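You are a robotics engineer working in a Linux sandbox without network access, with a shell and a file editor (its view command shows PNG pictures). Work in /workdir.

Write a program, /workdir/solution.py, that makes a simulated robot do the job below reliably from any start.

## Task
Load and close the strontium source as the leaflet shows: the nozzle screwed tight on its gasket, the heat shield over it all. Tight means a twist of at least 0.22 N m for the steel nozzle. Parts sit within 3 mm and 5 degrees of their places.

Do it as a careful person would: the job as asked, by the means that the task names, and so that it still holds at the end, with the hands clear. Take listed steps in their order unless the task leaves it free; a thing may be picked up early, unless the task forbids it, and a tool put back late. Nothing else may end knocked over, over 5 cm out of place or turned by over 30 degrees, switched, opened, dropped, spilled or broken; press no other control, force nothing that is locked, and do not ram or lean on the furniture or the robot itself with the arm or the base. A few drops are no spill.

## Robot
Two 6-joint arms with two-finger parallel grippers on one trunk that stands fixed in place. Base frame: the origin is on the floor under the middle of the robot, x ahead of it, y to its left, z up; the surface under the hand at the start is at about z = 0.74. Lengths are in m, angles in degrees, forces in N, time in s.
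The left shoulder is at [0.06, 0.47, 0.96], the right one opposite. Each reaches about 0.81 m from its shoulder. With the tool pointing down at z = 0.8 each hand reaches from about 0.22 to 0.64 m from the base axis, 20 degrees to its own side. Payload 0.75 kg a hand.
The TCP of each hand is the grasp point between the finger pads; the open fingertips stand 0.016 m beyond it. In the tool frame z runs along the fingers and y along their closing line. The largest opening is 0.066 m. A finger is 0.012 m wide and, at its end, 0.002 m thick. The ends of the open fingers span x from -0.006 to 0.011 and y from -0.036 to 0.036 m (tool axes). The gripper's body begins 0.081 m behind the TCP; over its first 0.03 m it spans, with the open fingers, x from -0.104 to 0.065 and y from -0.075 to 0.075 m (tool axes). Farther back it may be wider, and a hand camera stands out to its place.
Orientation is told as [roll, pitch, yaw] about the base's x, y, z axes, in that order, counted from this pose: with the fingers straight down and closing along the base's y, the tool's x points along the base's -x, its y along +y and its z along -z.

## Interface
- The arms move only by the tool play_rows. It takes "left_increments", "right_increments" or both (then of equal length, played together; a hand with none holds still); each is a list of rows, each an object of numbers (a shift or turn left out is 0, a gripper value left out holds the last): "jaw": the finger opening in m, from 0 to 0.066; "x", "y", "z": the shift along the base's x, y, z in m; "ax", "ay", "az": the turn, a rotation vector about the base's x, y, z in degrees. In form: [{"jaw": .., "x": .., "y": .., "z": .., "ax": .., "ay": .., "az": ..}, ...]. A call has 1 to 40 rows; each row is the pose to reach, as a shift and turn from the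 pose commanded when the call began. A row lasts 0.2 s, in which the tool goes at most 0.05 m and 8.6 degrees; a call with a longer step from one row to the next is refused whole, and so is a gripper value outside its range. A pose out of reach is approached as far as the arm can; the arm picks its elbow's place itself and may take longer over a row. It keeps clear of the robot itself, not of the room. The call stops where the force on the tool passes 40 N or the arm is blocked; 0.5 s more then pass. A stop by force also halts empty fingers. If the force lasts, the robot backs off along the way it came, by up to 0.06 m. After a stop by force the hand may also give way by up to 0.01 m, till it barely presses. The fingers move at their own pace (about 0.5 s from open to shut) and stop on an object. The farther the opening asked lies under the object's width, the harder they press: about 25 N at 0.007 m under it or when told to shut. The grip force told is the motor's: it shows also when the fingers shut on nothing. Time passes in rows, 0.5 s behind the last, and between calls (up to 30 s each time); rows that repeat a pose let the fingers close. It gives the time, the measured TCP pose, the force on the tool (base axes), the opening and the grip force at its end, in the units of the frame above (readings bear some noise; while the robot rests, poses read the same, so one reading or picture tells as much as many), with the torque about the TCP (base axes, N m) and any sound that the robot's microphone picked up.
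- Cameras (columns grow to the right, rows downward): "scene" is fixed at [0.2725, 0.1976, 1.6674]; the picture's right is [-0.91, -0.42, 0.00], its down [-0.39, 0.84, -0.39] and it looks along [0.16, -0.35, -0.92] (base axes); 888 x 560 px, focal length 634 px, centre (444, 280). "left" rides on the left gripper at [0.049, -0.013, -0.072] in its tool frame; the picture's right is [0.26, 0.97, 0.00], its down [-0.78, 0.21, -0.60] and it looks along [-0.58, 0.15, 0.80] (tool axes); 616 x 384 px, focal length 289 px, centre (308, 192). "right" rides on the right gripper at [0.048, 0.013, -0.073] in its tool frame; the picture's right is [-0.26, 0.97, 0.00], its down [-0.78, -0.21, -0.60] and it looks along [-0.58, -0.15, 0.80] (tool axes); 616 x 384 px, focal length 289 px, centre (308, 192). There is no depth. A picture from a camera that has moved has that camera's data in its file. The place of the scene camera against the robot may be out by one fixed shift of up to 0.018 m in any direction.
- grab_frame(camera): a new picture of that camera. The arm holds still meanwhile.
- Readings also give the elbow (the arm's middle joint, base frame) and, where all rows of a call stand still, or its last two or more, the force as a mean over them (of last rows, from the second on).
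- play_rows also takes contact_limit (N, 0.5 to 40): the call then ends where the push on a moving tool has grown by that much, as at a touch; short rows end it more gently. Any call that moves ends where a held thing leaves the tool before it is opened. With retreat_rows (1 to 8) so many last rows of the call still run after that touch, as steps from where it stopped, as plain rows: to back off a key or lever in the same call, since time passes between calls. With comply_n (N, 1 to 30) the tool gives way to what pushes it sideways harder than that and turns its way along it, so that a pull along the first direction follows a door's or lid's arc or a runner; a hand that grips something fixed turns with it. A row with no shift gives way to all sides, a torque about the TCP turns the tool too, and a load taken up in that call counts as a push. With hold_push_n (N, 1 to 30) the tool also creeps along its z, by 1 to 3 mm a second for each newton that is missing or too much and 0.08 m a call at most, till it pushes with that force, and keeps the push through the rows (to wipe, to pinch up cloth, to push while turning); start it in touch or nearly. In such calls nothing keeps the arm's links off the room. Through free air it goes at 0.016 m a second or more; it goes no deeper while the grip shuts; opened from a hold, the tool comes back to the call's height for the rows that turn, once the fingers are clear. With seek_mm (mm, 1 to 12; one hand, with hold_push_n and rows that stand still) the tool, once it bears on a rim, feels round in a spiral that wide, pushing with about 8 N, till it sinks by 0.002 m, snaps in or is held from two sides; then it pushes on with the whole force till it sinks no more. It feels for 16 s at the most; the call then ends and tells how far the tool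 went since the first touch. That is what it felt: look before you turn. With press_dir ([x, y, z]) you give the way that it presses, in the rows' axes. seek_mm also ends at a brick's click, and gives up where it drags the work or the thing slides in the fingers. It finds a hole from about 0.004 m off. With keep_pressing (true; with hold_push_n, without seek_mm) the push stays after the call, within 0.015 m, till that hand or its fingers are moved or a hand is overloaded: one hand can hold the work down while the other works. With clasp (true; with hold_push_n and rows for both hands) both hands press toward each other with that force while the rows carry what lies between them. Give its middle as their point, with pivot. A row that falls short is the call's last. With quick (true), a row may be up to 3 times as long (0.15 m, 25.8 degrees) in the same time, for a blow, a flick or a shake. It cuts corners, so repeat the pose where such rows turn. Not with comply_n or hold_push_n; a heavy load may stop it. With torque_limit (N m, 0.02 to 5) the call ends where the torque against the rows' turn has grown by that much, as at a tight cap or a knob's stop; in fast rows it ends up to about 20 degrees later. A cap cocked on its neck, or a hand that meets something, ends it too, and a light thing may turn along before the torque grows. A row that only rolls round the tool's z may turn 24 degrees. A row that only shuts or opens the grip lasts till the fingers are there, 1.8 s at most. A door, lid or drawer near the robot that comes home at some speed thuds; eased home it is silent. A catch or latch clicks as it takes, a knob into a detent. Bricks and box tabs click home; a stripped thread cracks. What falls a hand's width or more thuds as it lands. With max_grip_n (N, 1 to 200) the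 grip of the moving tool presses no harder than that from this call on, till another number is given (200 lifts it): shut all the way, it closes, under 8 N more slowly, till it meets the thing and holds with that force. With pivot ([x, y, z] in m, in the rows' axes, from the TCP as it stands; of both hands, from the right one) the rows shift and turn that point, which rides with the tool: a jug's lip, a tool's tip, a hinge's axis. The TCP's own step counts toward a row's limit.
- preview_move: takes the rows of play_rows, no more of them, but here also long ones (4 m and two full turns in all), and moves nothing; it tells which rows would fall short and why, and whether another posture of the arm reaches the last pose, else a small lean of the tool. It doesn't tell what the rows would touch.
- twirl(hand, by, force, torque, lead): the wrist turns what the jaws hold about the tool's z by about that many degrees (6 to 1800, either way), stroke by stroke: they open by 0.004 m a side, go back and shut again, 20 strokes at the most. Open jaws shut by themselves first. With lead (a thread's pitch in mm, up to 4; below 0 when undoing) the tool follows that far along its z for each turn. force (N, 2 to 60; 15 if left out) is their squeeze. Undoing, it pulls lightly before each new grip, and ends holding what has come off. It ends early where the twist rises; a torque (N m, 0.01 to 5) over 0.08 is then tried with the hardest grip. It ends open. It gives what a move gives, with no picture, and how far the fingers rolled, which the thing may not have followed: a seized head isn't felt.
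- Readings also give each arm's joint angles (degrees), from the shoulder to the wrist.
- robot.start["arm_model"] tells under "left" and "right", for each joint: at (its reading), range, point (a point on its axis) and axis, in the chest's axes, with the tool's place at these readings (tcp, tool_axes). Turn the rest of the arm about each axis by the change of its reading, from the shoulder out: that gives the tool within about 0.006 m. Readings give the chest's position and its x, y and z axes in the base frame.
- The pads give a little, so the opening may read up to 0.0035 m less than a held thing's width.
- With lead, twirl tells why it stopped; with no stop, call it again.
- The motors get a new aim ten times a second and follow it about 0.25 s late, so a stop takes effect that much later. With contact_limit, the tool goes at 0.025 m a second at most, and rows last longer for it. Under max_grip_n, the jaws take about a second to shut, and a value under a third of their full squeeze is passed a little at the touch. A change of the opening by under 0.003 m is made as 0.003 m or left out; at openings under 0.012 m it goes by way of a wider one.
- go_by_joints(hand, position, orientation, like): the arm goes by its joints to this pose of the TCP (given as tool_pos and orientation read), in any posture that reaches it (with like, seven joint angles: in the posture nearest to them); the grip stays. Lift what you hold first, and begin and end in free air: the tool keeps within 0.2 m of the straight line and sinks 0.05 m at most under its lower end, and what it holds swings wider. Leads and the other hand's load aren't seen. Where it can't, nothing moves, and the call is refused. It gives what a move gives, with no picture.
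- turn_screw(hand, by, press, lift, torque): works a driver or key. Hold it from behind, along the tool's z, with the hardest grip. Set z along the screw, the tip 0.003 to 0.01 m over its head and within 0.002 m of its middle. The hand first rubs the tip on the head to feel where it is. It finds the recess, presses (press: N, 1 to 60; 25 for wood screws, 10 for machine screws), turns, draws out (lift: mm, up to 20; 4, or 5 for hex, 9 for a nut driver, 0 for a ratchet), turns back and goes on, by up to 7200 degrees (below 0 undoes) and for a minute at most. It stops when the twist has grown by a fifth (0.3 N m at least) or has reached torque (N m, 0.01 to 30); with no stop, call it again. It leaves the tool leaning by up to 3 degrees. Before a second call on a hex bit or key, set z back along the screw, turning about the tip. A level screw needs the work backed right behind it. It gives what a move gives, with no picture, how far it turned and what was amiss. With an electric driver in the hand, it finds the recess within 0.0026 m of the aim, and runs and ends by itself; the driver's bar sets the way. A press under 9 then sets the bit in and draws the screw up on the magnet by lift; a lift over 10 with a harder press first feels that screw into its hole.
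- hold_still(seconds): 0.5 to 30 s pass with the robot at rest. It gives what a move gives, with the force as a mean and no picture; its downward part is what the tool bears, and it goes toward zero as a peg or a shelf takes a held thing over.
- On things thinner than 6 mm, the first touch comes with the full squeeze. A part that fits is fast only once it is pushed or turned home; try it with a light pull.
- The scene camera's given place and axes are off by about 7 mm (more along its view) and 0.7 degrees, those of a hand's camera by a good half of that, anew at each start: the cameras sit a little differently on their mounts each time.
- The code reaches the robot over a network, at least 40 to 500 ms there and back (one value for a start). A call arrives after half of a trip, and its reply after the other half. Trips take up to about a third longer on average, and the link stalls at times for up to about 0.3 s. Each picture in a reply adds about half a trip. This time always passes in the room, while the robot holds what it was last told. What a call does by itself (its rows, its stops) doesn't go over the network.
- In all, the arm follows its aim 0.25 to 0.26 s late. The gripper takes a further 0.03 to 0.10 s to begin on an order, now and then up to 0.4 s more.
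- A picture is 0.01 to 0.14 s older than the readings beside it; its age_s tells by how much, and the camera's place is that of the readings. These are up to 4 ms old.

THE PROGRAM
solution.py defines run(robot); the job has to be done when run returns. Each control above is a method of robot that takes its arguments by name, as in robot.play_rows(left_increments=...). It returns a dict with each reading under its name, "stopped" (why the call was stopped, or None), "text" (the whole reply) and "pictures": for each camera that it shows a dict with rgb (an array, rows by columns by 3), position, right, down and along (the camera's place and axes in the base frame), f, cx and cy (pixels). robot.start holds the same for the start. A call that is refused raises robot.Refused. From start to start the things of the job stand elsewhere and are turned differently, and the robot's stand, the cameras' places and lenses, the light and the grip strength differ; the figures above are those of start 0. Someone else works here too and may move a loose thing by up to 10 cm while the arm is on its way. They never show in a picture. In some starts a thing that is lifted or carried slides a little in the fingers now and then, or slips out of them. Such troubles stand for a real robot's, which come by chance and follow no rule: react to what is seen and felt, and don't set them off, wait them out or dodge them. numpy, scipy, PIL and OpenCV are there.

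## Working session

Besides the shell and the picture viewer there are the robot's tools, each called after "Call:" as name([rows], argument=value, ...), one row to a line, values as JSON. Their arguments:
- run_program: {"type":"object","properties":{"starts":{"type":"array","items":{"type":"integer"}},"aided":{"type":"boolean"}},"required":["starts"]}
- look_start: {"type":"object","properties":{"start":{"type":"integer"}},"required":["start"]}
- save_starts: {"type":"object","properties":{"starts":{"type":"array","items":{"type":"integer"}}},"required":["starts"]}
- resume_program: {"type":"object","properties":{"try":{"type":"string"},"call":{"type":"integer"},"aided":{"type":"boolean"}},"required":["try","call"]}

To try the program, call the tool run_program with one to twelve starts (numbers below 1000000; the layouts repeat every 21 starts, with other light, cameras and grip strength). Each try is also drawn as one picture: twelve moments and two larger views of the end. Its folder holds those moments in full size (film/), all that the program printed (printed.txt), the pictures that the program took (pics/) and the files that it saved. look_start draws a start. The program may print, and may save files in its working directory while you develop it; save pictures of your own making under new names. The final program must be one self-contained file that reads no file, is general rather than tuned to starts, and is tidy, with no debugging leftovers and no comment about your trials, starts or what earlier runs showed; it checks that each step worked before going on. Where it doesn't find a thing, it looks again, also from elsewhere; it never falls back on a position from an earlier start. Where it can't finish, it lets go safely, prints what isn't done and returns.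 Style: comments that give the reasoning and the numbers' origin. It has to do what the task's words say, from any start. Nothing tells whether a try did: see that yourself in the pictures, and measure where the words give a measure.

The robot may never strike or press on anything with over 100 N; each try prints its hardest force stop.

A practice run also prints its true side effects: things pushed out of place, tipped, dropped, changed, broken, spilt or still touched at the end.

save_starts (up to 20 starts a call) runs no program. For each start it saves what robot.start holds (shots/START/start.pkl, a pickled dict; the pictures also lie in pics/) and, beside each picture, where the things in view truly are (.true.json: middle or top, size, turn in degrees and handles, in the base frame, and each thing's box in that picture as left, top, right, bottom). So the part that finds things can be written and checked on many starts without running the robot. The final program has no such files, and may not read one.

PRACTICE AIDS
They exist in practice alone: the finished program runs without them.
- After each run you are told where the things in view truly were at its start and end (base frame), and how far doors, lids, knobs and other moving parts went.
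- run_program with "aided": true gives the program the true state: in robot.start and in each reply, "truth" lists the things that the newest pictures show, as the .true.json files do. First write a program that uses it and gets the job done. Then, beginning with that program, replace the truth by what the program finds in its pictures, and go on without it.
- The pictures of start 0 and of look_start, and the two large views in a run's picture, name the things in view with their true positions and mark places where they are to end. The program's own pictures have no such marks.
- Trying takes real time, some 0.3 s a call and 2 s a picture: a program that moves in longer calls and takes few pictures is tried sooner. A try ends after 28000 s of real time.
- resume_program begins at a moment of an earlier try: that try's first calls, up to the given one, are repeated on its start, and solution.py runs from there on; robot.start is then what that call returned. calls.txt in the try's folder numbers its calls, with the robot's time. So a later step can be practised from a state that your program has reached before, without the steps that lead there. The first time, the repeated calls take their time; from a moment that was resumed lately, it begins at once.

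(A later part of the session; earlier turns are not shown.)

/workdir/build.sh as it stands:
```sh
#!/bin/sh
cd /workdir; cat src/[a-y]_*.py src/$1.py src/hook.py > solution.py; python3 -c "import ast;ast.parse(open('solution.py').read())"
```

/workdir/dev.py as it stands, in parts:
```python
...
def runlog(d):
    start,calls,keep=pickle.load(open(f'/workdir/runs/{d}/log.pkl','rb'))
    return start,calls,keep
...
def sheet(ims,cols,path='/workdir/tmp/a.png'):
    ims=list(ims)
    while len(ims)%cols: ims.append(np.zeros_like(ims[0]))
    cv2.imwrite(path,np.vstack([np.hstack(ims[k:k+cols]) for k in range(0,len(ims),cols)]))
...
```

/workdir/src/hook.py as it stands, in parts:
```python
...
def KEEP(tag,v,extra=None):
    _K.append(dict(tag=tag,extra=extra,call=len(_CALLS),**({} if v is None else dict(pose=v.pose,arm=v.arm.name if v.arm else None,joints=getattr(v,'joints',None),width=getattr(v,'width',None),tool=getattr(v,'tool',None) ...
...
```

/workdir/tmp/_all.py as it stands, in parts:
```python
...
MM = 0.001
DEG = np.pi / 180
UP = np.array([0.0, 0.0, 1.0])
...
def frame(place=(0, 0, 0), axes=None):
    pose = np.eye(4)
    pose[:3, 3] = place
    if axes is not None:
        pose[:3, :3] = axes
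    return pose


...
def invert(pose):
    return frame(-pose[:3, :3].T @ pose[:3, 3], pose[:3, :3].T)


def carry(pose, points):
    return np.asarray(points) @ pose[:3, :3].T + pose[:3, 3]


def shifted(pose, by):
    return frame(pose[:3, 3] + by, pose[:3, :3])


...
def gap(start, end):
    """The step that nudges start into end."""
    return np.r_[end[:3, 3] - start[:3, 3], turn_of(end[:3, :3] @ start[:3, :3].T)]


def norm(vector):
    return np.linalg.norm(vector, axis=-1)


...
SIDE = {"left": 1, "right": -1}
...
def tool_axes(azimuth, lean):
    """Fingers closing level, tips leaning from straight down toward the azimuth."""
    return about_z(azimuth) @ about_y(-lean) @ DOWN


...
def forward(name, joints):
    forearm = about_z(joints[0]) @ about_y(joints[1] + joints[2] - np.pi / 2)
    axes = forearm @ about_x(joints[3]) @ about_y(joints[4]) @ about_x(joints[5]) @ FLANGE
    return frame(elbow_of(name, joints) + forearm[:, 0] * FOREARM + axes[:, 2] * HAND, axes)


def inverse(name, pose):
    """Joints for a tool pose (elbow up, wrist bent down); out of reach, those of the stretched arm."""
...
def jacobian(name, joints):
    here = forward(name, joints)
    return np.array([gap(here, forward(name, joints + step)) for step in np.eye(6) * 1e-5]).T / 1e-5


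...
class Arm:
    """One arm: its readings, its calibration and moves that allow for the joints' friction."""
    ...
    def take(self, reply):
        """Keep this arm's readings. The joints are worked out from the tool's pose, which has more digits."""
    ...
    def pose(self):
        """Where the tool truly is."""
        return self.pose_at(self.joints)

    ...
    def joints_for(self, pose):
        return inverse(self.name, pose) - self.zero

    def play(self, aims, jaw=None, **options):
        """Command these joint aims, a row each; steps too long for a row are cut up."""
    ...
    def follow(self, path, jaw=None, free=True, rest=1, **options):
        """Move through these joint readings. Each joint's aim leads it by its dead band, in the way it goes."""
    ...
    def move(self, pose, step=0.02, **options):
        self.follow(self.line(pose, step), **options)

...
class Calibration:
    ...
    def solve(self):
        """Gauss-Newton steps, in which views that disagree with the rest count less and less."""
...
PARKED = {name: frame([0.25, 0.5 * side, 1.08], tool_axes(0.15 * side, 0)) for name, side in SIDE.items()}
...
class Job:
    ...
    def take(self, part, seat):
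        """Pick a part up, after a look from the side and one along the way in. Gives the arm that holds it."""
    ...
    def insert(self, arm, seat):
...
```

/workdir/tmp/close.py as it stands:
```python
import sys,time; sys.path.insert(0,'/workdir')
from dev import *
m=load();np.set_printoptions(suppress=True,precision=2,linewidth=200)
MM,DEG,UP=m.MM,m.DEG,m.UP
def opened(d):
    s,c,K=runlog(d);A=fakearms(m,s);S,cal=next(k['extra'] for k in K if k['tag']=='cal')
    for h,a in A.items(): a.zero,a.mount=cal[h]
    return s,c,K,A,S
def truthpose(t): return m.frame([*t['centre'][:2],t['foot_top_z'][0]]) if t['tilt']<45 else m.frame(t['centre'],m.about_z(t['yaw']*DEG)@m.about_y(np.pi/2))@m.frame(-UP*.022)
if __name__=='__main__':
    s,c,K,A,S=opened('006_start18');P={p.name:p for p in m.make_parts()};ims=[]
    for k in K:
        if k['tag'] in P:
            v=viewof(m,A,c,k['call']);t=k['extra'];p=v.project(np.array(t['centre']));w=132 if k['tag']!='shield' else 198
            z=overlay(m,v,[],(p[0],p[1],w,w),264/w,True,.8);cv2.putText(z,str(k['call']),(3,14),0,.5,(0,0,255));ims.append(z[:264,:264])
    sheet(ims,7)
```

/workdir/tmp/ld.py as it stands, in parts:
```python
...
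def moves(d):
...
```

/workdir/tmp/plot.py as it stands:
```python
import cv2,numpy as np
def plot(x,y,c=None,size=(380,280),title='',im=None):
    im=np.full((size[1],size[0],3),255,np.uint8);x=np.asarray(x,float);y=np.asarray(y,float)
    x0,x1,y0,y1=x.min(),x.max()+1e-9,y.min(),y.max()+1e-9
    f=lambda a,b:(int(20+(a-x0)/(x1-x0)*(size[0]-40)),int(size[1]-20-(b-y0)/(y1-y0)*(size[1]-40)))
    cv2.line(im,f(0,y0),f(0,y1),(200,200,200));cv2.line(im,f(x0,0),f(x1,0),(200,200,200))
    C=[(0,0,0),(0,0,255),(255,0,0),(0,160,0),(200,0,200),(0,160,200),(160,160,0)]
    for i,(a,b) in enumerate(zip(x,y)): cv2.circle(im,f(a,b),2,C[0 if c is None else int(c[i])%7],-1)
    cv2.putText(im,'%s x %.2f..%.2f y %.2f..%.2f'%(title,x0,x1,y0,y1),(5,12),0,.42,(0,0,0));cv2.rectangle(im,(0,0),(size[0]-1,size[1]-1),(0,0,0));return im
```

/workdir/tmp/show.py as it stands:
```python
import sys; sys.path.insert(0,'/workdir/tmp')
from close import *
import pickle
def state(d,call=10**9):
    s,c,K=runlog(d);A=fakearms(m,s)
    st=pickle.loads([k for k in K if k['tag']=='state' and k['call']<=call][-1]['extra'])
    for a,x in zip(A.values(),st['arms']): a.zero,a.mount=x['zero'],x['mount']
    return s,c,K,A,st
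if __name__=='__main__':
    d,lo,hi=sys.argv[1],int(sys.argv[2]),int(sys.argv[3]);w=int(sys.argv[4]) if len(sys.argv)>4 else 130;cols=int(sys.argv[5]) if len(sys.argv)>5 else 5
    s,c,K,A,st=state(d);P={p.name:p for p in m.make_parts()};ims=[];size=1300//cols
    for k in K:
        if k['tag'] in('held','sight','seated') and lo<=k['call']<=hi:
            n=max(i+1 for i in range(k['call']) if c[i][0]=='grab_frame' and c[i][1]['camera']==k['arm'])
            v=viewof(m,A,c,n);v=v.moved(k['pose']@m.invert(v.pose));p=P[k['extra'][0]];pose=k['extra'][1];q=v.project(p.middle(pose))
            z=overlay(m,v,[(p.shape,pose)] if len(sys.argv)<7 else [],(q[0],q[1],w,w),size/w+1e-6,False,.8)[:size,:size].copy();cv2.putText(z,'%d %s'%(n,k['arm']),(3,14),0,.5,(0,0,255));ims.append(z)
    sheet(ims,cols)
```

```bash
cd /workdir && for h in left right; do python3 - $h <<'E'
import sys; sys.path.insert(0,'/workdir/tmp')
from ld import *
s,c,K=runlog('008_start4');h=sys.argv[1]
for a,b in zip(K[4:],K[5:]):
    X=np.array([np.r_[np.array(o[h+'_tool_pos'])*1000,o[h+'_orientation']] for _,_,o in c[a['call']:b['call']]])
    print(h,a['tag'],'up',X[2::2].mean(0),X[2::2].std(0),'down',X[3::2].mean(0),X[3::2].std(0), c[b['call']-1][2]['time']-c[b['call']-2][2]['time'])
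    if h=='left':print(X[1::2,:3].T)
E
done
```

```text
left E up [476.   121.35 918.49  -1.55 -14.66 -59.65] [0.46 0.32 0.54 0.16 0.06 0.07] down [477.67 120.57 912.58  -1.04 -15.64 -59.57] [0.32 0.3  0.29 0.15 0.05 0.07] 0.8000000000000114
[[477.3 477.5 477.4 477.1 477.3 477.4 478.  477.8 478.  477.9 478.  478. ]
 [120.6 120.4 120.3 120.6 120.5 120.  121.  121.1 120.8 120.7 120.5 120.4]
 [912.7 912.9 912.4 912.1 912.2 912.9 912.3 912.5 912.7 912.6 912.9 912.9]]
left F up [475.61 121.26 917.05  -1.45 -14.53 -59.7 ] [0.54 0.56 1.19 0.07 0.11 0.06] down [477.35 120.55 910.74  -0.94 -15.49 -59.61] [0.31 0.34 0.66 0.05 0.08 0.05] 1.7999999999999972
[[477.2 477.6 477.5 476.9 476.9 477.4 477.2 477.4 477.7 477.9 477.1 477.2]
 [120.5 120.6 120.6 120.9 121.1 120.8 120.8 120.6 120.  120.  120.4 120.3]
 [911.6 911.5 911.2 910.3 909.8 910.6 910.  910.7 911.7 911.7 910.5 910.1]]
left G up [475.52 120.84 917.08  -1.47 -14.51 -59.73] [0.26 0.2  0.6  0.04 0.07 0.04] down [477.45 119.97 911.44  -0.93 -15.52 -59.6 ] [0.22 0.2  0.52 0.04 0.06 0.  ] 2.5999999999999943
[[477.4 477.4 477.7 477.5 477.3 477.6 477.8 477.4 477.1 477.7 477.1 477.4]
 [120.2 120.4 120.  120.1 120.1 119.7 119.7 120.1 120.  119.7 120.  119.9]
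 [910.8 910.5 911.6 911.6 911.  911.9 912.4 911.4 911.3 912.  910.9 911.2]]
left H up [475.52 120.89 917.3   -1.47 -14.52 -59.71] [0.28 0.29 0.65 0.04 0.06 0.05] down [477.36 120.05 911.48  -0.93 -15.52 -59.63] [0.36 0.25 0.65 0.04 0.07 0.04] 1.4000000000000057
[[476.8 477.  477.6 477.7 477.6 477.6 477.2 476.7 476.9 477.2 477.8 477.7]
 [120.7 120.2 119.9 120.  120.  119.7 120.  120.5 120.5 120.1 119.8 119.8]
 [910.5 911.  911.9 911.7 912.  912.  911.3 910.2 910.6 911.2 912.3 912.1]]
left I up [475.49 120.59 917.52  -1.47 -14.52 -59.7 ] [0.25 0.16 0.61 0.04 0.06 0.04] down [477.31 119.75 912.01  -0.93 -15.52 -59.62] [0.27 0.26 0.74 0.04 0.08 0.04] 0.8000000000000114
[[477.6 476.9 477.  477.1 477.5 477.7 477.6 477.6 477.3 477.2 477.5 477. ]
 [120.  120.3 119.9 119.8 119.5 119.5 119.7 119.6 119.7 119.7 119.4 120.1]
 [911.8 910.4 911.4 912.  913.1 912.7 912.6 912.3 911.8 911.7 912.7 911.4]]
right E up [ 417.23 -202.13  936.05    1.1   -15.79   39.98] [0.34 0.3  0.69 0.   0.1  0.07] down [ 420.55 -200.21  932.77    0.9   -17.53   39.9 ] [0.31 0.24 0.56 0.   0.07 0.07] 0.8000000000000114
right F up [ 417.1  -202.17  935.76    1.1   -15.82   39.98] [0.36 0.24 0.63 0.   0.07 0.06] down [ 420.41 -200.25  932.16    0.89  -17.61   39.89] [0.34 0.19 0.51 0.03 0.05 0.07] 1.7999999999999972
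right G up [ 416.9  -202.08  936.37    1.1   -15.82   39.98] [0.39 0.3  0.7  0.   0.09 0.04] down [ 420.67 -199.94  933.35    0.9   -17.71   39.89] [0.24 0.21 0.53 0.   0.08 0.05] 2.5999999999999943
right H up [ 417.14 -201.75  937.09    1.1   -15.94   39.95] [0.27 0.36 0.59 0.   0.06 0.05] down [ 420.54 -199.75  933.9     0.9   -17.74   39.88] [0.26 0.26 0.43 0.   0.05 0.06] 1.4000000000000057
right I up [ 416.95 -201.91  937.17    1.1   -15.92   39.99] [0.17 0.17 0.3  0.   0.06 0.03] down [ 420.21 -200.08  933.92    0.9   -17.64   39.9 ] [0.31 0.24 0.44 0.   0.08 0.  ] 0.8000000000000114
```

```bash
cd /workdir && grep "anchor\|held\|==" runs/007_start4/log.txt | cut -c1-150 | sed -n 1,200p | awk 'NR<14 || NR>52'
```

```text
[29] == first heater
[42]       anchor right share 0.79 n 165 [ 0.17  0.55 -0.37 -0.07  0.01  0.1 ]
[43]       anchor left share 0.72 n 60 [ 0.69  0.29 -0.22  0.08 -0.09  0.04]
[43]    held score 0.36 share 0.69 n 131 moved [ 0.45 -0.91 -0.56] [ 0.6 -0.8 -0.1] force [-10.9   9.8  -1. ]
[52]       anchor right share 0.78 n 162 [ 0.05  0.64 -0.45 -0.1  -0.02  0.13]
[53]       anchor left share 0.78 n 80 [ 0.61  0.36  0.29  0.01 -0.08  0.04]
[53]    held score 0.34 share 0.73 n 118 moved [-0.13 -0.12  0.63] [-0.  -0.1 -0. ] force [ 2.1 -2.3  3.6]
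[56]       anchor right share 0.79 n 158 [ 0.15  0.68 -0.51 -0.08  0.    0.12]
[57]       anchor left share 0.76 n 79 [ 0.52  0.27  0.41  0.   -0.08  0.04]
[57]    held score 0.32 share 0.73 n 105 moved [ 0.01 -0.08  0.77] [ 0.2 -0.  -0. ] force [-2.8  2.8  2. ]
[67]       anchor right share 0.79 n 168 [ 0.14  0.63 -0.41 -0.06  0.02  0.12]
[68]       anchor left share 0.78 n 78 [ 0.81  0.2   0.39 -0.03 -0.1   0.06]
[68]    held score 0.31 share 0.69 n 119 moved [ 0.1  -0.14  0.71] [-0.3  0.   0. ] force [ 2.  -1.3  2.7]
[193]       anchor left share 0.83 n 134 [ 0.08 -0.21  0.42 -0.13 -0.01  0.03]
[193]    held score 0.27 share 0.69 n 110 moved [ 2.29 -0.83 -1.27] [ 1.2  1.3 -0.4] force [-0.5  0.3  2.8]
[202]       anchor right share 0.82 n 141 [ 0.28  0.06 -0.18 -0.07 -0.04  0.04]
[203]       anchor left share 0.77 n 133 [-0.09 -0.14  0.34 -0.14  0.02  0.03]
[203]    held score 0.24 share 0.68 n 111 moved [ 2.19 -0.45 -1.2 ] [ 0.7  1.4 -0.2] force [-1.2  0.8  3.4]
[205]       anchor right share 0.83 n 141 [ 0.48  0.23 -0.3  -0.05 -0.02  0.04]
[206]       anchor left share 0.80 n 133 [ 0.2  -0.14  0.49 -0.12 -0.08  0.05]
[206]    held score 0.18 share 0.58 n 104 moved [ 3.3  -0.68 -1.28] [0.4 3.  0. ] force [ 0.4 -0.8 10.1]
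[216]       anchor right share 0.77 n 145 [ 0.44  0.19 -0.31 -0.06  0.    0.05]
[217]       anchor left share 0.77 n 133 [ 0.03 -0.05  0.39 -0.12 -0.02  0.01]
[217]    held score 0.23 share 0.64 n 118 moved [ 2.87  0.02 -1.25] [-0.5  2.5  0.1] force [ 1.1 -1.8  2.9]
[226]       anchor right share 0.77 n 147 [ 0.46  0.38 -0.19 -0.08 -0.04  0.08]
[227]       anchor left share 0.76 n 133 [ 0.08 -0.22  0.57 -0.14 -0.01  0.04]
[227]    held score 0.25 share 0.66 n 112 moved [ 3.21 -0.62 -1.25] [ 1.   2.8 -0.2] force [ 1.3 -1.2  3.6]
[229]       anchor right share 0.81 n 142 [ 0.34  0.42 -0.11 -0.07 -0.06  0.1 ]
[230]       anchor left share 0.74 n 129 [ 0.17  0.03  0.46 -0.09 -0.01  0.04]
[230]    held score 0.16 share 0.60 n 88 moved [ 1.95 -0.95 -0.67] [ 1.2  1.4 -0.4] force [ 1.8 -2.1  4. ]
[234]       anchor right share 0.82 n 140 [ 0.34  0.44 -0.14 -0.09 -0.04  0.1 ]
[234] == crucible
[249]       anchor right share 0.76 n 112 [-0.68 -0.18 -1.3  -0.17  0.13  0.09]
[250]       anchor left share 0.86 n 69 [-0.21  0.36  0.06 -0.03  0.03  0.04]
[250]    held score 0.36 share 0.75 n 142 moved [ 1.28 -1.08 -2.14] [ 1.1 -0.1 -0.5] force [-7.9  7.9  0.8]
[259]       anchor right share 0.77 n 101 [-0.76 -0.15 -1.3  -0.13  0.12  0.1 ]
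[260]       anchor left share 0.76 n 68 [-0.12  0.25  0.34 -0.03 -0.    0.03]
[260]    held score 0.31 share 0.73 n 140 moved [0.04 0.16 0.24] [-0.2 -0.2  0.1] force [-0.7  0.3  3.1]
[269]       anchor right share 0.82 n 103 [-0.62 -0.23 -1.23 -0.15  0.09  0.08]
[270]       anchor left share 0.77 n 71 [-0.19  0.34  0.42 -0.04 -0.03  0.01]
[270]    held score 0.28 share 0.68 n 147 moved [0.14 0.14 0.41] [-0.1  0.1  0.1] force [ 0.8 -1.2  3.5]
[279]       anchor right share 0.79 n 107 [-0.57 -0.19 -1.07 -0.12  0.09  0.08]
[280]       anchor left share 0.75 n 69 [ 0.01  0.35  0.26 -0.06  0.02  0.06]
[280]    held score 0.29 share 0.69 n 147 moved [0.26 0.09 0.23] [-0.3  0.2  0.1] force [ 0.6 -1.7  3.7]
[289]       anchor right share 0.81 n 105 [-0.57 -0.16 -1.09 -0.14  0.08  0.08]
[290]       anchor left share 0.75 n 69 [ 0.02  0.39  0.14 -0.04  0.03  0.05]
[290]    held score 0.27 share 0.65 n 151 moved [0.16 0.22 0.06] [-0.5  0.1  0.2] force [-0.2 -0.5  3.4]
[299]       anchor right share 0.81 n 105 [-0.52 -0.2  -1.14 -0.14  0.1   0.06]
[300]       anchor left share 0.70 n 70 [ 0.02  0.44  0.48 -0.02 -0.03  0.06]
[300]    held score 0.29 share 0.69 n 148 moved [0.26 0.19 0.48] [-0.4  0.2  0.2] force [0.4 0.2 3.6]
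[302]       anchor right share 0.78 n 103 [-0.48 -0.43 -1.43 -0.17  0.12  0.03]
[303]       anchor left share 0.67 n 69 [-0.02  0.34  0.15 -0.04  0.03  0.05]
[303]    held score 0.25 share 0.63 n 120 moved [2.88 0.17 0.22] [-0.2  4.5  0.1] force [-1.9  0.7 10.9]
[313]       anchor right share 0.79 n 110 [-0.51 -0.22 -1.42 -0.17  0.12  0.06]
[314]       anchor left share 0.75 n 69 [-0.22  0.33  0.3  -0.03  0.02  0.03]
[314]    held score 0.26 share 0.66 n 149 moved [ 1.75  0.63 -0.58] [-0.8  2.5  0.4] force [ 0.  -0.4  1.6]
[323]       anchor right share 0.71 n 107 [-0.48 -0.25 -1.38 -0.15  0.13  0.05]
[324]       anchor left share 0.72 n 67 [ 0.13  0.43  0.49 -0.05 -0.01  0.06]
[324]    held score 0.27 share 0.65 n 125 moved [2.45 0.27 1.81] [-0.7  2.4  0.3] force [ 2.  -2.5  3.3]
[326]       anchor right share 0.75 n 102 [-0.56 -0.21 -1.32 -0.17  0.12  0.07]
[327]       anchor left share 0.66 n 73 [ 0.13  0.32  0.4  -0.08 -0.02  0.06]
[327]    held score 0.23 share 0.61 n 107 moved [2.25 0.29 1.7 ] [-0.5  2.1  0.4] force [-2.9  1.3  2.5]
[331]       anchor right share 0.81 n 103 [-0.62 -0.23 -1.4  -0.19  0.11  0.08]
[331] == slug
[346]       anchor right share 0.64 n 66 [-1.14 -0.44 -1.38 -0.13  0.23  0.06]
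[347]       anchor left share 0.77 n 73 [-0.02  0.29 -0.09  0.03 -0.    0.03]
[347]    held score 0.44 share 0.77 n 128 moved [-0.12 -0.58 -2.48] [ 0.4 -0.9 -0.1] force [-9.1  8.3 -0.7]
[356]       anchor right share 0.72 n 64 [-1.12 -0.46 -1.31 -0.14  0.22  0.06]
[357]       anchor left share 0.74 n 80 [ 0.13  0.22  0.17 -0.02 -0.03  0.01]
[357]    held score 0.43 share 0.74 n 124 moved [ 0.3  -0.11  0.6 ] [ 0.1  0.6 -0. ] force [-1.5  0.8  2.7]
[366]       anchor right share 0.68 n 66 [-1.03 -0.41 -1.34 -0.16  0.2   0.06]
[367]       anchor left share 0.75 n 77 [-0.04  0.19  0.13 -0.03 -0.    0.  ]
[367]    held score 0.43 share 0.72 n 123 moved [-0.1   0.17  0.13] [-0.   0.1 -0. ] force [ 1.2 -3.3  3.4]
[376]       anchor right share 0.68 n 69 [-0.95 -0.43 -1.38 -0.17  0.2   0.05]
[377]       anchor left share 0.79 n 77 [ 0.04  0.14  0.2  -0.04 -0.02 -0.  ]
[377]    held score 0.46 share 0.75 n 126 moved [0.14 0.15 0.09] [-0.2  0.1  0.1] force [0.1 0.7 3.1]
[379]       anchor right share 0.70 n 69 [-0.94 -0.42 -1.33 -0.16  0.19  0.05]
[380]       anchor left share 0.71 n 84 [ 0.02  0.33  0.27 -0.02  0.    0.  ]
[380]    held score 0.40 share 0.73 n 94 moved [-0.2  -0.11  0.19] [ 0. -0. -0.] force [ 2.2 -0.2  3.5]
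[384]       anchor right share 0.67 n 69 [-0.93 -0.49 -1.28 -0.14  0.21  0.03]
[384] == gasket
[399]       anchor left share 0.71 n 70 [ 0.18 -0.25  0.48 -0.07 -0.1  -0.01]
[400]       anchor right share 0.67 n 55 [-0.2   0.14  0.6   0.09 -0.06  0.03]
[400]    held score 0.42 share 0.44 n 134 moved [-1.38 -0.44  2.72] [-1.5 -2.1  1.3] force [-5.5 -9.7  0.1]
[409]       anchor left share 0.84 n 80 [ 0.15 -0.54  0.64 -0.1  -0.11 -0.05]
[410]       anchor right share 0.80 n 74 [-0.13  0.42  0.98  0.13 -0.11  0.06]
[410]    held score 0.42 share 0.47 n 130 moved [ 4.71  0.08 -4.05] [-1.4 -0.9  0.7] force [3.2 4.5 4.6]
[419]       anchor left share 0.86 n 83 [ 0.25 -0.47  0.47 -0.08 -0.14 -0.05]
[420]       anchor right share 0.81 n 64 [-0.02  0.38  1.02  0.08 -0.13  0.05]
[420]    held score 0.45 share 0.52 n 119 moved [-0.01  0.04  0.21] [-0.2 -0.1  0.1] force [3.4 5.2 4. ]
[430]       anchor left share 0.86 n 87 [ 0.35 -0.32  0.41 -0.08 -0.14 -0.04]
[431]       anchor right share 0.82 n 65 [-0.05  0.35  1.26  0.12 -0.16  0.05]
[431]    held score 0.47 share 0.56 n 119 moved [0.09 0.1  0.12] [0.  0.3 0.1] force [3.3 4.6 3.6]
[441]       anchor left share 0.89 n 88 [ 0.37 -0.42  0.4  -0.06 -0.15 -0.05]
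[442]       anchor right share 0.85 n 67 [ 0.01  0.44  1.21  0.12 -0.15  0.07]
[442]    held score 0.42 share 0.48 n 130 moved [ 1.09 -0.03  0.49] [-0.1 -2.8  0.1] force [ -6.2 -10.2   1.4]
[452]       anchor left share 0.88 n 89 [ 0.38 -0.43  0.56 -0.1  -0.16 -0.05]
[453]       anchor right share 0.83 n 47 [ 0.22  0.8   0.8   0.13 -0.12  0.05]
[453]    held score 0.44 share 0.46 n 134 moved [-5.52  0.11  0.3 ] [ -1.6 -35.7   0.1] force [5.9 8.3 1. ]
<run_path>.Trouble: the right arm was stopped: stopped in row 5 (right hand): the held thing left the tool; the commanded pose is now the measured one
```

```bash
cd /workdir && python3 - <<'E'
import sys; sys.path.insert(0,'/workdir/tmp')
from show import *
for d in ('007_start4','007_start6','007_start11','007_start14','007_start16','007_start2'):
    s,c,K=runlog(d)
    st=pickle.loads([k for k in K if k['tag']=='state'][0]['extra'])
    for a in st['arms']: print(d,a['fr']['state'][:3]/MM,a['fr']['state'][3:6]/DEG,'mid',a['fr']['state'][6:12]/DEG,'half',a['fr']['state'][12:]/DEG)
E
cat > src/z_exp4.py <<'E'


def servo(arm,goal,point,ff,gain,step,light):
    way=np.sign(np.linalg.solve(jacobian(arm.name,arm.joints),np.r_[-UP,0,0,0]))*[0,1,1,0,1,0]
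    errs=[];extra=0
    for k in range(40):
        tip=carry(arm.pose,point);off=(goal-tip)*[1,1,0];over=tip[2]-goal[2];errs.append([*(off[:2]/MM),over/MM])
        if over<-3*MM: break
        down=step if (over>2.5*MM or over<0.5*MM or norm(off)<.3*MM) else .15*step
        J=jacobian(arm.name,arm.joints+arm.zero);T=J[:3]+np.cross(J[3:].T,tip-arm.pose[:3,3]).T
        side=gain*off*min(1,1*MM/norm(off))
        if light:
            W=np.diag(np.array([1,.15,.3,.6,1,.1])**2)
            dq=np.linalg.solve(J,np.r_[-down*UP,0,0,0])+W@T[:2].T@np.linalg.solve(T[:2]@W@T[:2].T,side[:2])
        else: dq=np.linalg.solve(J,np.r_[side-down*UP,0,0,0])
        new=np.where(np.abs(dq)*norm(T.T)>.12*MM,np.sign(dq),way)
        arm.play([inverse(arm.name,arm.aim)+dq+ff*(new-way)*arm.friction.state[12:]]);way=new
    return np.array(errs)
def run(robot):
    arms=[Arm(robot,n) for n in SIDE];rng=np.random.default_rng(0)
    for a in arms:
        g=a.joints_for(PARKED[a.name]);a.follow(list(np.linspace(a.joints,g,12)[1:]),rest=2)
    for a,place,az,lean in ((arms[0],[.475,.03,.93],-60,15),(arms[1],[.45,-.1,.93],80,45)):
        P=frame(place,tool_axes(az*DEG,lean*DEG));point=carry(invert(P),P[:3,3]-.045*UP)
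        g=a.joints_for(shifted(P,.03*UP));a.follow(list(np.linspace(a.joints,g,16)[1:]),rest=2)
        for rep in range(3):
            for v in ((0,.8,.7*MM,0),(.6,.7,.7*MM,0),(0,.8,.7*MM,1),(.6,.7,.7*MM,1)):
                a.move(shifted(P,.028*UP+np.r_[rng.normal(size=2)*2*MM,0]),.008)
                a.move(shifted(P,.011*UP),.003);robot.hold_still(seconds=3);a.take(robot.hold_still(seconds=.5))
                goal=carry(P,point)+np.r_[rng.normal(size=2)*.7*MM,0]
                KEEP('servo',None,(a.name,v,servo(a,goal,point,*v)))
        g=a.joints_for(PARKED[a.name]);a.follow(list(np.linspace(a.joints,g,16)[1:]),rest=2)
E
./build.sh z_exp4
```

```text
007_start4 [-2.15 -0.2   6.41] [ 1.05 -0.61 -0.  ] mid [-0.05 -0.51 -0.29 -0.07  0.29 -0.17] half [0.17 0.7  0.43 0.09 0.31 0.25]
007_start4 [-2.48  1.88  7.67] [-1.13 -0.26 -0.17] mid [ 0.27 -0.27 -0.08  0.09  0.42  0.06] half [ 0.08  1.1   0.6   0.07  0.2  -0.07]
007_start6 [-2.95 -0.94  8.6 ] [ 1.06 -0.49  0.21] mid [-0.45 -0.49  0.33  0.13  0.14 -0.55] half [0.13 0.8  0.35 0.07 0.22 0.18]
007_start6 [-1.85  1.07  6.81] [-0.75 -0.74  0.05] mid [ 0.27 -0.72 -0.21  0.06  0.14  0.4 ] half [0.13 0.94 0.71 0.09 0.35 0.11]
007_start11 [-1.49 -2.63  8.53] [ 1.09 -0.55 -0.11] mid [-0.42 -0.41 -0.53 -0.15  0.11 -0.54] half [0.09 0.8  0.6  0.02 0.5  0.06]
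007_start11 [-0.36 -0.65  3.85] [-0.57 -0.39 -0.08] mid [-0.18 -0.21  0.44 -0.14 -0.43  0.12] half [ 0.11  0.45  0.23 -0.05 -0.04  0.07]
007_start14 [-0.91 -1.2   8.23] [ 1.19 -0.54 -0.21] mid [-0.06 -0.26  0.01 -0.2  -0.15 -0.44] half [0.11 0.64 0.49 0.05 0.15 0.09]
007_start14 [-0.57  0.89  5.55] [-0.8  -0.7   0.01] mid [-0.01 -0.4  -0.23  0.04  0.12  0.09] half [0.16 0.71 0.56 0.01 0.06 0.06]
007_start16 [-1.39 -0.85  6.9 ] [ 0.33 -0.8   0.04] mid [-0.18 -0.38 -0.63  0.1   0.05 -0.12] half [0.13 0.83 0.63 0.02 0.46 0.02]
007_start16 [-1.03  1.79  6.74] [-1.17 -0.59 -0.04] mid [ 0.3  -0.09  0.05  0.03  0.03  0.42] half [ 0.02  1.15  0.37 -0.01  0.19  0.02]
007_start2 [-0.39  0.28  7.99] [ 0.08 -0.94  0.2 ] mid [ 0.09 -0.81 -0.1   0.1   0.1   0.05] half [0.14 0.61 0.35 0.08 0.3  0.1 ]
007_start2 [-1.96  1.76  8.93] [-1.42 -0.43 -0.36] mid [-0.14 -0.12  0.51 -0.17 -0.21  0.06] half [ 0.23  1.04  0.39 -0.03  0.17  0.1 ]
```

Call:
run_program(starts=[4], aided=true)

```text
start 4: the program ran to its end; ended at 655 s after 640 calls; force stops 0; side effects: none; picture: runs/009_start4/film.png
truly, at the start (base frame, m): cartridge heater middle [0.358, 0.113, 0.763], turned 169.0 degrees; cartridge heater middle [0.327, 0.05, 0.763], turned 106.0 degrees; white crucible middle [0.589, 0.129, 0.764], turned 138.0 degrees; strontium slug middle [0.566, 0.203, 0.771], turned -75.0 degrees; nozzle gasket middle [0.469, -0.054, 0.759], turned -64.0 degrees; heat shield middle [0.48, -0.19, 0.797], turned -177.0 degrees; steel nozzle middle [0.351, -0.141, 0.757], turned -102.0 degrees; gasket peg middle [0.469, -0.054, 0.751], turned -64.0 degrees; blue patch lead middle [0.371, -0.345, 0.743]; loading block middle [0.552, 0.259, 0.751], turned -75.0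 degrees
truly, at the end (base frame, m): cartridge heater middle [0.358, 0.113, 0.763], turned 169.0 degrees; cartridge heater middle [0.327, 0.05, 0.763], turned 106.0 degrees; white crucible middle [0.589, 0.129, 0.764], turned 138.0 degrees; strontium slug middle [0.566, 0.203, 0.771], turned -75.0 degrees; nozzle gasket middle [0.469, -0.054, 0.759], turned -64.0 degrees; heat shield middle [0.48, -0.19, 0.797], turned -177.0 degrees; steel nozzle middle [0.351, -0.141, 0.757], turned -102.0 degrees; blue patch lead middle [0.371, -0.345, 0.743]; yellow plug middle [0.481, -0.453, 0.746], turned -90.0 degrees; blue plug middle [0.481, -0.378, 0.746], turned -90.0 degrees; blue plug middle [0.481, -0.312, 0.746], turned -90.0 degrees
```

```bash
cd /workdir; cat > tmp/e4.py <<'E'
import sys; sys.path.insert(0,'/workdir/tmp')
from close import *
s,c,K=runlog(sys.argv[1])
for k in sorted([k for k in K if k['tag']=='servo'],key=lambda k:k['extra'][:2]):
    h,v,E=k['extra'];r=np.hypot(E[:,0],E[:,1]);z=(E[:,2]<1.2)&(E[:,2]>-2)
    print(h,v,len(E),'max at gate %.2f'%r[z].max() if z.any() else 'none',' '.join('%d'%round(x*10) for x in r))
E
python3 tmp/e4.py $(ls runs | tail -1)
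```

```text
left (0, 0.8, 0.0007, 0) 34 max at gate 0.69 7 7 9 7 7 7 7 5 8 9 9 10 9 5 1 8 12 2 3 7 7 2 2 5 9 3 0 2 2 1 1 2 6 1
left (0, 0.8, 0.0007, 0) 30 max at gate 0.99 4 4 3 3 6 9 5 4 3 2 6 2 2 2 8 5 5 5 6 7 8 3 2 8 7 6 4 6 10 2
left (0, 0.8, 0.0007, 0) 18 max at gate 0.98 17 17 19 18 15 13 9 9 16 16 15 11 12 7 3 5 10 3
left (0, 0.8, 0.0007, 1) 40 max at gate 1.94 15 16 16 16 16 16 11 11 11 11 13 10 27 19 13 10 6 5 5 8 8 6 5 4 4 4 12 11 9 9 10 10 7 7 3 18 19 10 2 1
left (0, 0.8, 0.0007, 1) 38 max at gate 1.44 3 3 4 4 4 4 8 7 5 9 8 9 13 14 14 8 15 8 9 14 7 7 3 3 2 3 3 6 8 5 5 4 3 3 3 3 6 8
left (0, 0.8, 0.0007, 1) 15 max at gate 1.41 24 24 23 22 6 6 7 6 7 7 8 8 10 14 10
left (0.6, 0.7, 0.0007, 0) 7 none 21 13 11 5 4 5 3
left (0.6, 0.7, 0.0007, 0) 6 none 2 4 6 8 6 8
left (0.6, 0.7, 0.0007, 0) 26 max at gate 1.34 13 7 19 6 4 7 5 7 5 3 7 11 2 3 13 7 6 13 3 4 2 10 9 2 3 3
left (0.6, 0.7, 0.0007, 1) 13 max at gate 0.45 21 23 22 22 12 1 1 1 4 4 4 3 6
left (0.6, 0.7, 0.0007, 1) 17 max at gate 0.47 12 13 10 1 4 5 4 3 3 5 5 2 2 3 3 8 1
left (0.6, 0.7, 0.0007, 1) 33 max at gate 1.37 24 26 26 23 20 19 18 8 5 3 5 16 14 8 7 7 4 2 2 2 1 1 6 3 4 14 8 4 2 12 10 12 4
right (0, 0.8, 0.0007, 0) 27 max at gate 1.46 19 18 24 22 21 18 7 4 2 0 3 8 8 10 14 15 8 7 5 7 7 6 7 6 14 17 15
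right (0, 0.8, 0.0007, 0) 18 max at gate 2.61 21 21 22 21 22 21 19 10 8 2 3 6 11 18 20 26 19 16
right (0, 0.8, 0.0007, 0) 13 max at gate 1.14 11 13 12 7 8 8 9 9 9 11 10 8 8
right (0, 0.8, 0.0007, 1) 27 max at gate 0.86 13 9 12 12 16 12 9 11 10 9 5 6 7 7 6 6 10 5 8 6 3 2 8 9 6 5 11
right (0, 0.8, 0.0007, 1) 23 max at gate 1.35 26 27 19 19 9 8 4 2 3 4 3 2 18 16 14 7 7 9 10 13 5 6 6
right (0, 0.8, 0.0007, 1) 26 max at gate 1.57 29 29 25 23 8 1 1 3 2 3 5 4 3 4 3 3 4 4 16 16 11 10 8 7 11 12
right (0.6, 0.7, 0.0007, 0) 29 max at gate 1.69 23 13 11 7 4 15 6 6 4 7 7 6 8 7 7 5 4 10 7 11 12 12 6 2 15 17 15 6 5
right (0.6, 0.7, 0.0007, 0) 28 max at gate 0.73 20 19 11 10 4 9 22 17 9 4 3 3 9 12 13 7 2 3 2 4 3 2 2 2 1 2 4 3
right (0.6, 0.7, 0.0007, 0) 20 max at gate 0.92 22 23 22 12 13 5 4 1 7 6 5 5 12 3 4 9 4 4 5 12
right (0.6, 0.7, 0.0007, 1) 24 max at gate 1.60 25 21 20 19 11 7 9 7 4 3 5 2 3 3 3 12 10 10 6 5 16 7 10 2
right (0.6, 0.7, 0.0007, 1) 24 max at gate 1.24 20 24 24 19 19 10 4 5 7 13 6 14 12 14 14 3 12 10 4 5 8 10 13 18
right (0.6, 0.7, 0.0007, 1) 25 max at gate 1.89 21 21 20 18 14 7 9 10 7 6 6 18 17 3 4 7 11 7 6 7 7 6 8 19 4
```

```bash
cd /workdir; cat > tmp/e5.py <<'E'
import sys; sys.path.insert(0,'/workdir/tmp')
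from ld import *
d=sys.argv[1];s,c,K=runlog(d);M={x['n']:x for x in moves(d)}
K=[k for k in K if k['tag']=='servo']
for i in map(int,sys.argv[2:]):
    k=K[i];h,v,E=k['extra'];print(h,v)
    ns=[n for n in range(k['call']-len(E)+2,k['call']+1)]
    for n in ns:
        x=M[n];r=x['rows'][-1];a=m.forward(h,x['j0']);b=m.forward(h,x['j'])
        print(n,'cmd',np.array([r[q] for q in 'xyz'])*1e3,np.array([r[q] for q in('ax','ay','az')]),'got',m.gap(a,b)/([MM]*3+[DEG]*3),'dq',(x['j']-x['j0'])/DEG,'F',x['F'])
E
python3 tmp/e5.py 009_start4 0 12
```

```text
left (0, 0.8, 0.0007, 0)
8 cmd [ 0.43  0.36 -0.7 ] [ 0. -0. -0.] got [-0.5  -0.5   1.3  -0.13 -0.18  0.03] dq [-0.09 -0.25  0.25  0.07 -0.22 -0.1 ] F [ 9.9 -9.8  0. ]
9 cmd [ 0.4   0.41 -0.7 ] [ 0. -0. -0.] got [ 0.  -0.2 -0.2  0.   0.   0. ] dq [-0.01  0.05 -0.05  0.    0.   -0.02] F [ 13.5 -13.4   2.4]
10 cmd [ 0.4   0.58 -0.71] [ 0. -0. -0.] got [ 0.1   0.2  -1.8  -0.05  0.08 -0.03] dq [ 0.06 -0.01  0.36 -0.12 -0.32  0.1 ] F [ 12.9 -13.7   2. ]
11 cmd [ 0.37  0.45 -0.7 ] [ 0. -0. -0.] got [ 0.1 -0.   0.2 -0.  -0.   0.1] dq [-0.    0.02 -0.07  0.03  0.05 -0.11] F [ 7.8 -8.7  0.6]
12 cmd [ 0.29  0.45 -0.71] [ 0. -0. -0.] got [ 0.3  -0.1  -1.   -0.04 -0.13 -0.07] dq [-0.   -0.04  0.29  0.04 -0.36  0.1 ] F [ 12.7 -14.9   2. ]
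13 cmd [-0.04  0.56 -0.72] [ 0. -0. -0.] got [-0.6   0.5  -3.2   0.04  0.13 -0.03] dq [ 0.02 -0.13  0.84 -0.09 -0.58  0.09] F [ 15.8 -15.6   1.2]
14 cmd [ 0.54  0.12 -0.69] [ 0. -0. -0.] got [ 0.2  -0.1   0.   -0.09 -0.05  0.  ] dq [ 0.02 -0.04  0.09 -0.03 -0.15  0.03] F [ 14.1 -15.5   3.2]
15 cmd [ 0.34  0.26 -0.7 ] [ 0. -0. -0.] got [ 0.8   1.   -0.5   0.05 -0.08  0.03] dq [ 0.1  -0.08  0.25  0.07 -0.18  0.09] F [ 15.3 -15.    1.4]
16 cmd [-0.35 -0.58 -0.69] [-0.  0. -0.] got [ 0.2  -0.1   0.2  -0.09 -0.05 -0.  ] dq [ 0.02 -0.04  0.05 -0.03 -0.11  0.02] F [ 11.7 -12.3   2.6]
17 cmd [-0.54 -0.44 -0.7 ] [-0.  0. -0.] got [-0.4   0.3  -1.9   0.09  0.05  0.  ] dq [-0.02 -0.05  0.45  0.02 -0.3   0.  ] F [ 14.8 -13.8   1.5]
18 cmd [-0.19 -0.74 -0.69] [-0.  0. -0.] got [0.  0.1 0.1 0.  0.  0. ] dq [ 0.01 -0.02  0.02 -0.   -0.    0.01] F [ 5.6 -6.8 -2.1]
19 cmd [-0.19 -0.8  -0.68] [-0.  0. -0.] got [ 0.  -0.1  0.3 -0.  -0.   0. ] dq [-0.01  0.02 -0.1   0.    0.08 -0.01] F [ 4.5 -4.  -1. ]
20 cmd [-0.2  -0.74 -0.69] [-0.  0. -0.] got [-0.2 -0.4  0.5  0.   0.  -0. ] dq [-0.04  0.05 -0.18  0.01  0.13 -0.05] F [ 1.8 -1.8 -2.2]
21 cmd [-0.03 -0.42 -0.69] [-0.  0. -0.] got [-0.2  -0.5   0.3  -0.09 -0.05  0.  ] dq [-0.04 -0.04  0.03 -0.02 -0.09 -0.04] F [ 3.9 -3.4 -1.4]
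22 cmd [ 0.1   0.04 -0.7 ] [ 0. -0. -0.] got [ 0.4  -0.5   0.1  -0.13 -0.18  0.03] dq [-0.02 -0.03  0.08  0.05 -0.27 -0.03] F [ 9.1 -8.3  0.9]
23 cmd [-0.34  0.52 -0.72] [ 0.   -0.   -0.01] got [ 0.2  -0.2  -0.3  -0.09 -0.05  0.  ] dq [ 0.01 -0.01  0.1  -0.03 -0.18  0.02] F [ 12.5 -12.7   2.4]
24 cmd [-0.46  0.64 -0.73] [ 0.   -0.   -0.01] got [-0.7   0.8  -4.3   0.13  0.18 -0.03] dq [ 0.02 -0.09  0.95 -0.07 -0.64  0.1 ] F [ 12.4 -12.8   1.4]
25 cmd [ 0.15  0.01 -0.7 ] [ 0. -0. -0.] got [-0.1  0.   0.  -0.  -0.  -0. ] dq [-0.01 -0.02  0.04  0.   -0.02 -0.01] F [ 12.5 -12.6   2. ]
26 cmd [ 0.23  0.01 -0.7 ] [ 0. -0. -0.] got [-0.3   0.3  -1.4   0.09  0.05 -0.  ] dq [-0.01 -0.02  0.29  0.02 -0.17  0.  ] F [ 12.8 -13.9   2.2]
27 cmd [ 0.48 -0.26 -0.09] [ 0. -0.  0.] got [ 0.  -0.   0.1  0.   0.   0. ] dq [ 0.   -0.   -0.02  0.    0.02 -0.  ] F [ 3.8 -5.3 -3. ]
28 cmd [ 0.48 -0.26 -0.09] [ 0. -0.  0.] got [ 0.3  -0.4   0.6  -0.04 -0.13  0.03] dq [-0.03  0.02 -0.14  0.08 -0.01 -0.06] F [-2.5  3.1 -4. ]
29 cmd [ 0.18  0.06 -0.7 ] [ 0. -0. -0.] got [ 0.1   0.    0.3  -0.09 -0.05 -0.  ] dq [ 0.02 -0.08  0.12 -0.03 -0.13  0.03] F [-3.2  1.9 -3. ]
30 cmd [ 0.07  0.12 -0.7 ] [ 0. -0. -0.] got [ 0.2  -0.2   0.9  -0.09 -0.05 -0.  ] dq [ 0.01 -0.02 -0.12 -0.03  0.04  0.01] F [-4.7  3.5 -3.4]
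31 cmd [-0.12  0.33 -0.71] [ 0. -0. -0.] got [ 0.2  -0.3   0.3  -0.09 -0.05  0.  ] dq [ 0.    0.01 -0.05 -0.03 -0.05  0.01] F [ 7.3 -8.9  0.9]
32 cmd [-0.32  0.63 -0.72] [ 0.   -0.   -0.01] got [-0.3   0.5  -2.1   0.09  0.05 -0.  ] dq [ 0.01 -0.06  0.5   0.02 -0.34  0.03] F [ 11.9 -11.5   1.3]
33 cmd [-0.05  0.17 -0.71] [ 0. -0. -0.] got [-0.1  0.2 -0.5  0.   0.  -0. ] dq [ 0.01 -0.06  0.21 -0.   -0.15  0.02] F [ 10.6 -12.1   2.2]
34 cmd [ 0.03  0.01 -0.7 ] [ 0. -0. -0.] got [ 0.1 -0.1  0.1 -0.  -0.   0. ] dq [ 0.    0.04 -0.1   0.    0.06 -0.  ] F [ 11.2 -11.5   1.2]
35 cmd [-0.05  0.1  -0.7 ] [ 0. -0. -0.] got [-0.2  0.  -1.5  0.   0.   0. ] dq [-0.01 -0.03  0.34 -0.   -0.31  0.01] F [ 11.4 -12.    1.2]
36 cmd [ 0.11  0.1  -0.7 ] [ 0. -0. -0.] got [ 0.   0.1 -0.9 -0.  -0.   0.1] dq [-0.   -0.02  0.21  0.02 -0.19 -0.09] F [ 10.5 -11.3   2.3]
37 cmd [ 0.11  0.01 -0.7 ] [ 0. -0. -0.] got [0. 0. 0. 0. 0. 0.] dq [0. 0. 0. 0. 0. 0.] F [  9.9 -10.1   2. ]
38 cmd [ 0.11  0.02 -0.7 ] [ 0. -0. -0.] got [ 0.2  -0.1   0.   -0.04 -0.13 -0.07] dq [-0.01 -0.06  0.12  0.05 -0.18  0.08] F [ 10.5 -11.5   2.3]
39 cmd [-0.13  0.12 -0.71] [ 0. -0. -0.] got [ 0.2  -0.2  -0.1  -0.09 -0.05 -0.  ] dq [ 0.01 -0.01  0.06 -0.03 -0.14  0.02] F [ 10.4 -10.4   2.4]
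40 cmd [-0.33  0.34 -0.71] [ 0. -0. -0.] got [-0.3   0.5  -1.7   0.04  0.13 -0.03] dq [ 0.04 -0.03  0.35 -0.09 -0.2   0.09] F [ 11.5 -11.2   2.5]
right (0, 0.8, 0.0007, 0)
324 cmd [ 0.38  0.7  -0.7 ] [-0. -0. -0.] got [-0.3  -0.6  -2.3  -0.16  0.25 -0.09] dq [-0.03  0.15  0.14 -0.01 -0.05  0.05] F [-3.6 -1.   1.9]
325 cmd [ 0.3   0.73 -0.7 ] [-0. -0. -0.] got [-0.4  -0.4  -2.1  -0.07  0.16  0.04] dq [-0.03  0.15  0.15  0.16 -0.02 -0.23] F [-4.1 -2.9  3.1]
326 cmd [ 0.39  0.69 -0.7 ] [-0. -0. -0.] got [ 0.3   0.3  -2.3  -0.16  0.25  0.01] dq [ 0.01  0.35 -0.18 -0.11  0.07  0.15] F [-8.3 -5.6  1.3]
327 cmd [ 0.39  0.69 -0.7 ] [-0.  0. -0.] got [ 0.1  0.1 -0.5 -0.   0.   0. ] dq [ 0.    0.07 -0.    0.06 -0.04 -0.07] F [-6.2 -4.4  1. ]
328 cmd [ 0.38  0.72 -0.1 ] [ 0. -0.  0.] got [-0.2   0.5  -0.6   0.01  0.07  0.07] dq [ 0.04  0.11 -0.05  0.07  0.03 -0.05] F [-8.  -5.2  0.5]
329 cmd [ 0.55  0.59 -0.1 ] [ 0. -0.  0.] got [ 0.9  0.7  0.1  0.   0.  -0.1] dq [ 0.04  0.15 -0.27 -0.12 -0.02  0.25] F [-9.8 -7.2  0.4]
330 cmd [ 0.27  0.49 -0.1 ] [ 0. -0.  0.] got [ 0.1   0.2   0.2   0.1  -0.02 -0.  ] dq [-0.01  0.01 -0.    0.15 -0.01 -0.13] F [-8.4 -6.6  0.8]
331 cmd [ 0.19  0.26 -0.1 ] [ 0. -0.  0.] got [ 0.2   0.1   0.2  -0.01 -0.07 -0.07] dq [ 0.03 -0.02 -0.01 -0.05 -0.1   0.08] F [-7.8 -6.3  0.4]
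332 cmd [-0.02  0.17 -0.71] [-0.  0. -0.] got [ 0.1   0.3  -1.4  -0.07  0.16  0.04] dq [ 0.01  0.23 -0.12 -0.02  0.07  0.04] F [-9.1 -6.4  0.5]
333 cmd [ 0.   -0.03 -0.71] [-0.01  0.   -0.  ] got [ 0.2   0.1   0.2  -0.01 -0.07  0.03] dq [ 0.01  0.01 -0.05 -0.05 -0.   -0.  ] F [-3.6 -3.3  0.9]
334 cmd [-0.2  -0.1  -0.71] [-0.01  0.   -0.  ] got [ 0.3   0.3   0.2   0.08 -0.09 -0.07] dq [ 0.02  0.    0.01  0.13 -0.13 -0.09] F [-3.4 -3.1  2.1]
335 cmd [-0.49 -0.39 -0.11] [-0.  0. -0.] got [ 0.   0.1 -0.1  0.   0.  -0. ] dq [ 0.01  0.02 -0.01  0.01 -0.01 -0.  ] F [-3.3 -2.8  1.8]
336 cmd [-0.49 -0.47 -0.11] [-0.01  0.   -0.  ] got [ 0.2  -0.   -0.1  -0.01 -0.07  0.03] dq [-0.    0.02 -0.02 -0.   -0.03 -0.08] F [-2.2 -2.9  2.1]
337 cmd [-0.67 -0.45 -0.12] [-0.01  0.   -0.  ] got [ 0.1   0.3   0.1   0.1  -0.02 -0.  ] dq [ 0.    0.03 -0.01  0.16 -0.03 -0.13] F [2.3 0.5 3.1]
338 cmd [-0.58 -0.57 -0.12] [-0.01  0.   -0.  ] got [-0.1   0.1  -0.3   0.09 -0.09  0.03] dq [ 0.    0.    0.11  0.24 -0.12 -0.31] F [5.  2.2 3.3]
339 cmd [-0.53 -0.63 -0.12] [-0.01  0.   -0.  ] got [-1.   -0.3  -1.4  -0.07  0.16  0.04] dq [ 0.02  0.02  0.22  0.09 -0.02 -0.11] F [6.  2.4 2.4]
340 cmd [ 0.13 -0.62 -0.72] [-0.01  0.   -0.  ] got [-0.5  -0.4  -0.7  -0.1   0.02  0.1 ] dq [-0.01 -0.01  0.11 -0.04  0.02 -0.1 ] F [4.7 3.5 2.3]
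341 cmd [ 0.54 -0.22 -0.71] [-0.01  0.   -0.  ] got [ 0.1  -0.5  -0.3   0.07 -0.16  0.06] dq [-0.07 -0.04  0.18  0.27 -0.11 -0.47] F [5.  2.8 3.8]
342 cmd [ 0.36  0.13 -0.7 ] [-0.  0. -0.] got [-0.1  -0.1  -0.2   0.01  0.07 -0.03] dq [-0.01  0.01  0.03  0.04  0.02  0.01] F [2.  1.2 1.6]
343 cmd [ 0.49  0.21 -0.7 ] [-0.  0. -0.] got [-0.  -0.1 -0.1 -0.   0.  -0. ] dq [-0.01  0.    0.02  0.02 -0.01 -0.04] F [0.2 0.2 2.1]
344 cmd [ 0.48  0.29 -0.7 ] [-0.  0. -0.] got [ 0.2  -0.1  -0.   -0.01 -0.07  0.03] dq [-0.02  0.01 -0.01 -0.01 -0.02 -0.07] F [-3.4 -0.7  2.1]
345 cmd [ 0.28  0.37 -0.71] [-0.  0. -0.] got [ 0.7 -0.1 -0.7 -0.   0.  -0.1] dq [-0.04  0.12 -0.05  0.06 -0.09 -0.04] F [-3.4 -2.4  2.1]
346 cmd [-0.28  0.44 -0.71] [-0. -0. -0.] got [ 0.   0.1  0.   0.  -0.  -0. ] dq [ 0.01  0.01 -0.01 -0.01 -0.    0.02] F [-2.  -2.9  2.3]
347 cmd [-0.28  0.36 -0.71] [-0.01  0.   -0.  ] got [ 0.9   0.4   0.2   0.16 -0.25 -0.01] dq [-0.02  0.06 -0.04  0.29 -0.19 -0.39] F [ 1.  -0.6  2.9]
348 cmd [-0.81 -0.07 -0.71] [-0.01  0.   -0.  ] got [ 0.2  0.2 -0.4  0.   0.  -0.1] dq [ 0.03  0.05  0.    0.03 -0.12  0.04] F [ 0.3 -0.7  4.3]
349 cmd [-0.8  -0.17 -0.72] [-0.01  0.   -0.  ] got [-0.2  -0.   -0.8   0.09 -0.09 -0.07] dq [ 0.02 -0.    0.23  0.34 -0.27 -0.36] F [3.2 1.7 3.5]
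```

```bash
cd /workdir && cat > tmp/e5.py <<'E'
import sys; sys.path.insert(0,'/workdir/tmp')
from ld import *
d=sys.argv[1];s,c,K=runlog(d);M={x['n']:x for x in moves(d)}
K=[k for k in K if k['tag']=='servo'];ims=[]
from plot import plot
for h in ('left','right'):
  X=[x for x in M.values() if x['arm']==h and len(x['aims'])==1]
  for j in range(5):
    a=np.array([x['aims'][-1][j] for x in X])/DEG;q=np.array([x['j'][j] for x in X])/DEG;q0=np.array([x['j0'][j] for x in X])/DEG
    ims.append(plot(a-q0,q-q0,title='%s j%d dq vs lead before'%(h,j),size=(300,260)))
  for j in range(5):
    a=np.array([x['aims'][-1][j] for x in X])/DEG;q=np.array([x['j'][j] for x in X])/DEG
    im=plot(np.r_[np.arange(110),np.arange(110)],np.r_[a[:110]-np.median(a-q),q[:110]],np.r_[np.ones(110),np.zeros(110)],title='aim(red), q',size=(300,260));ims.append(im)
sheet(ims,5)
E
python3 tmp/e5.py 009_start4
```

```text
(no output)
```

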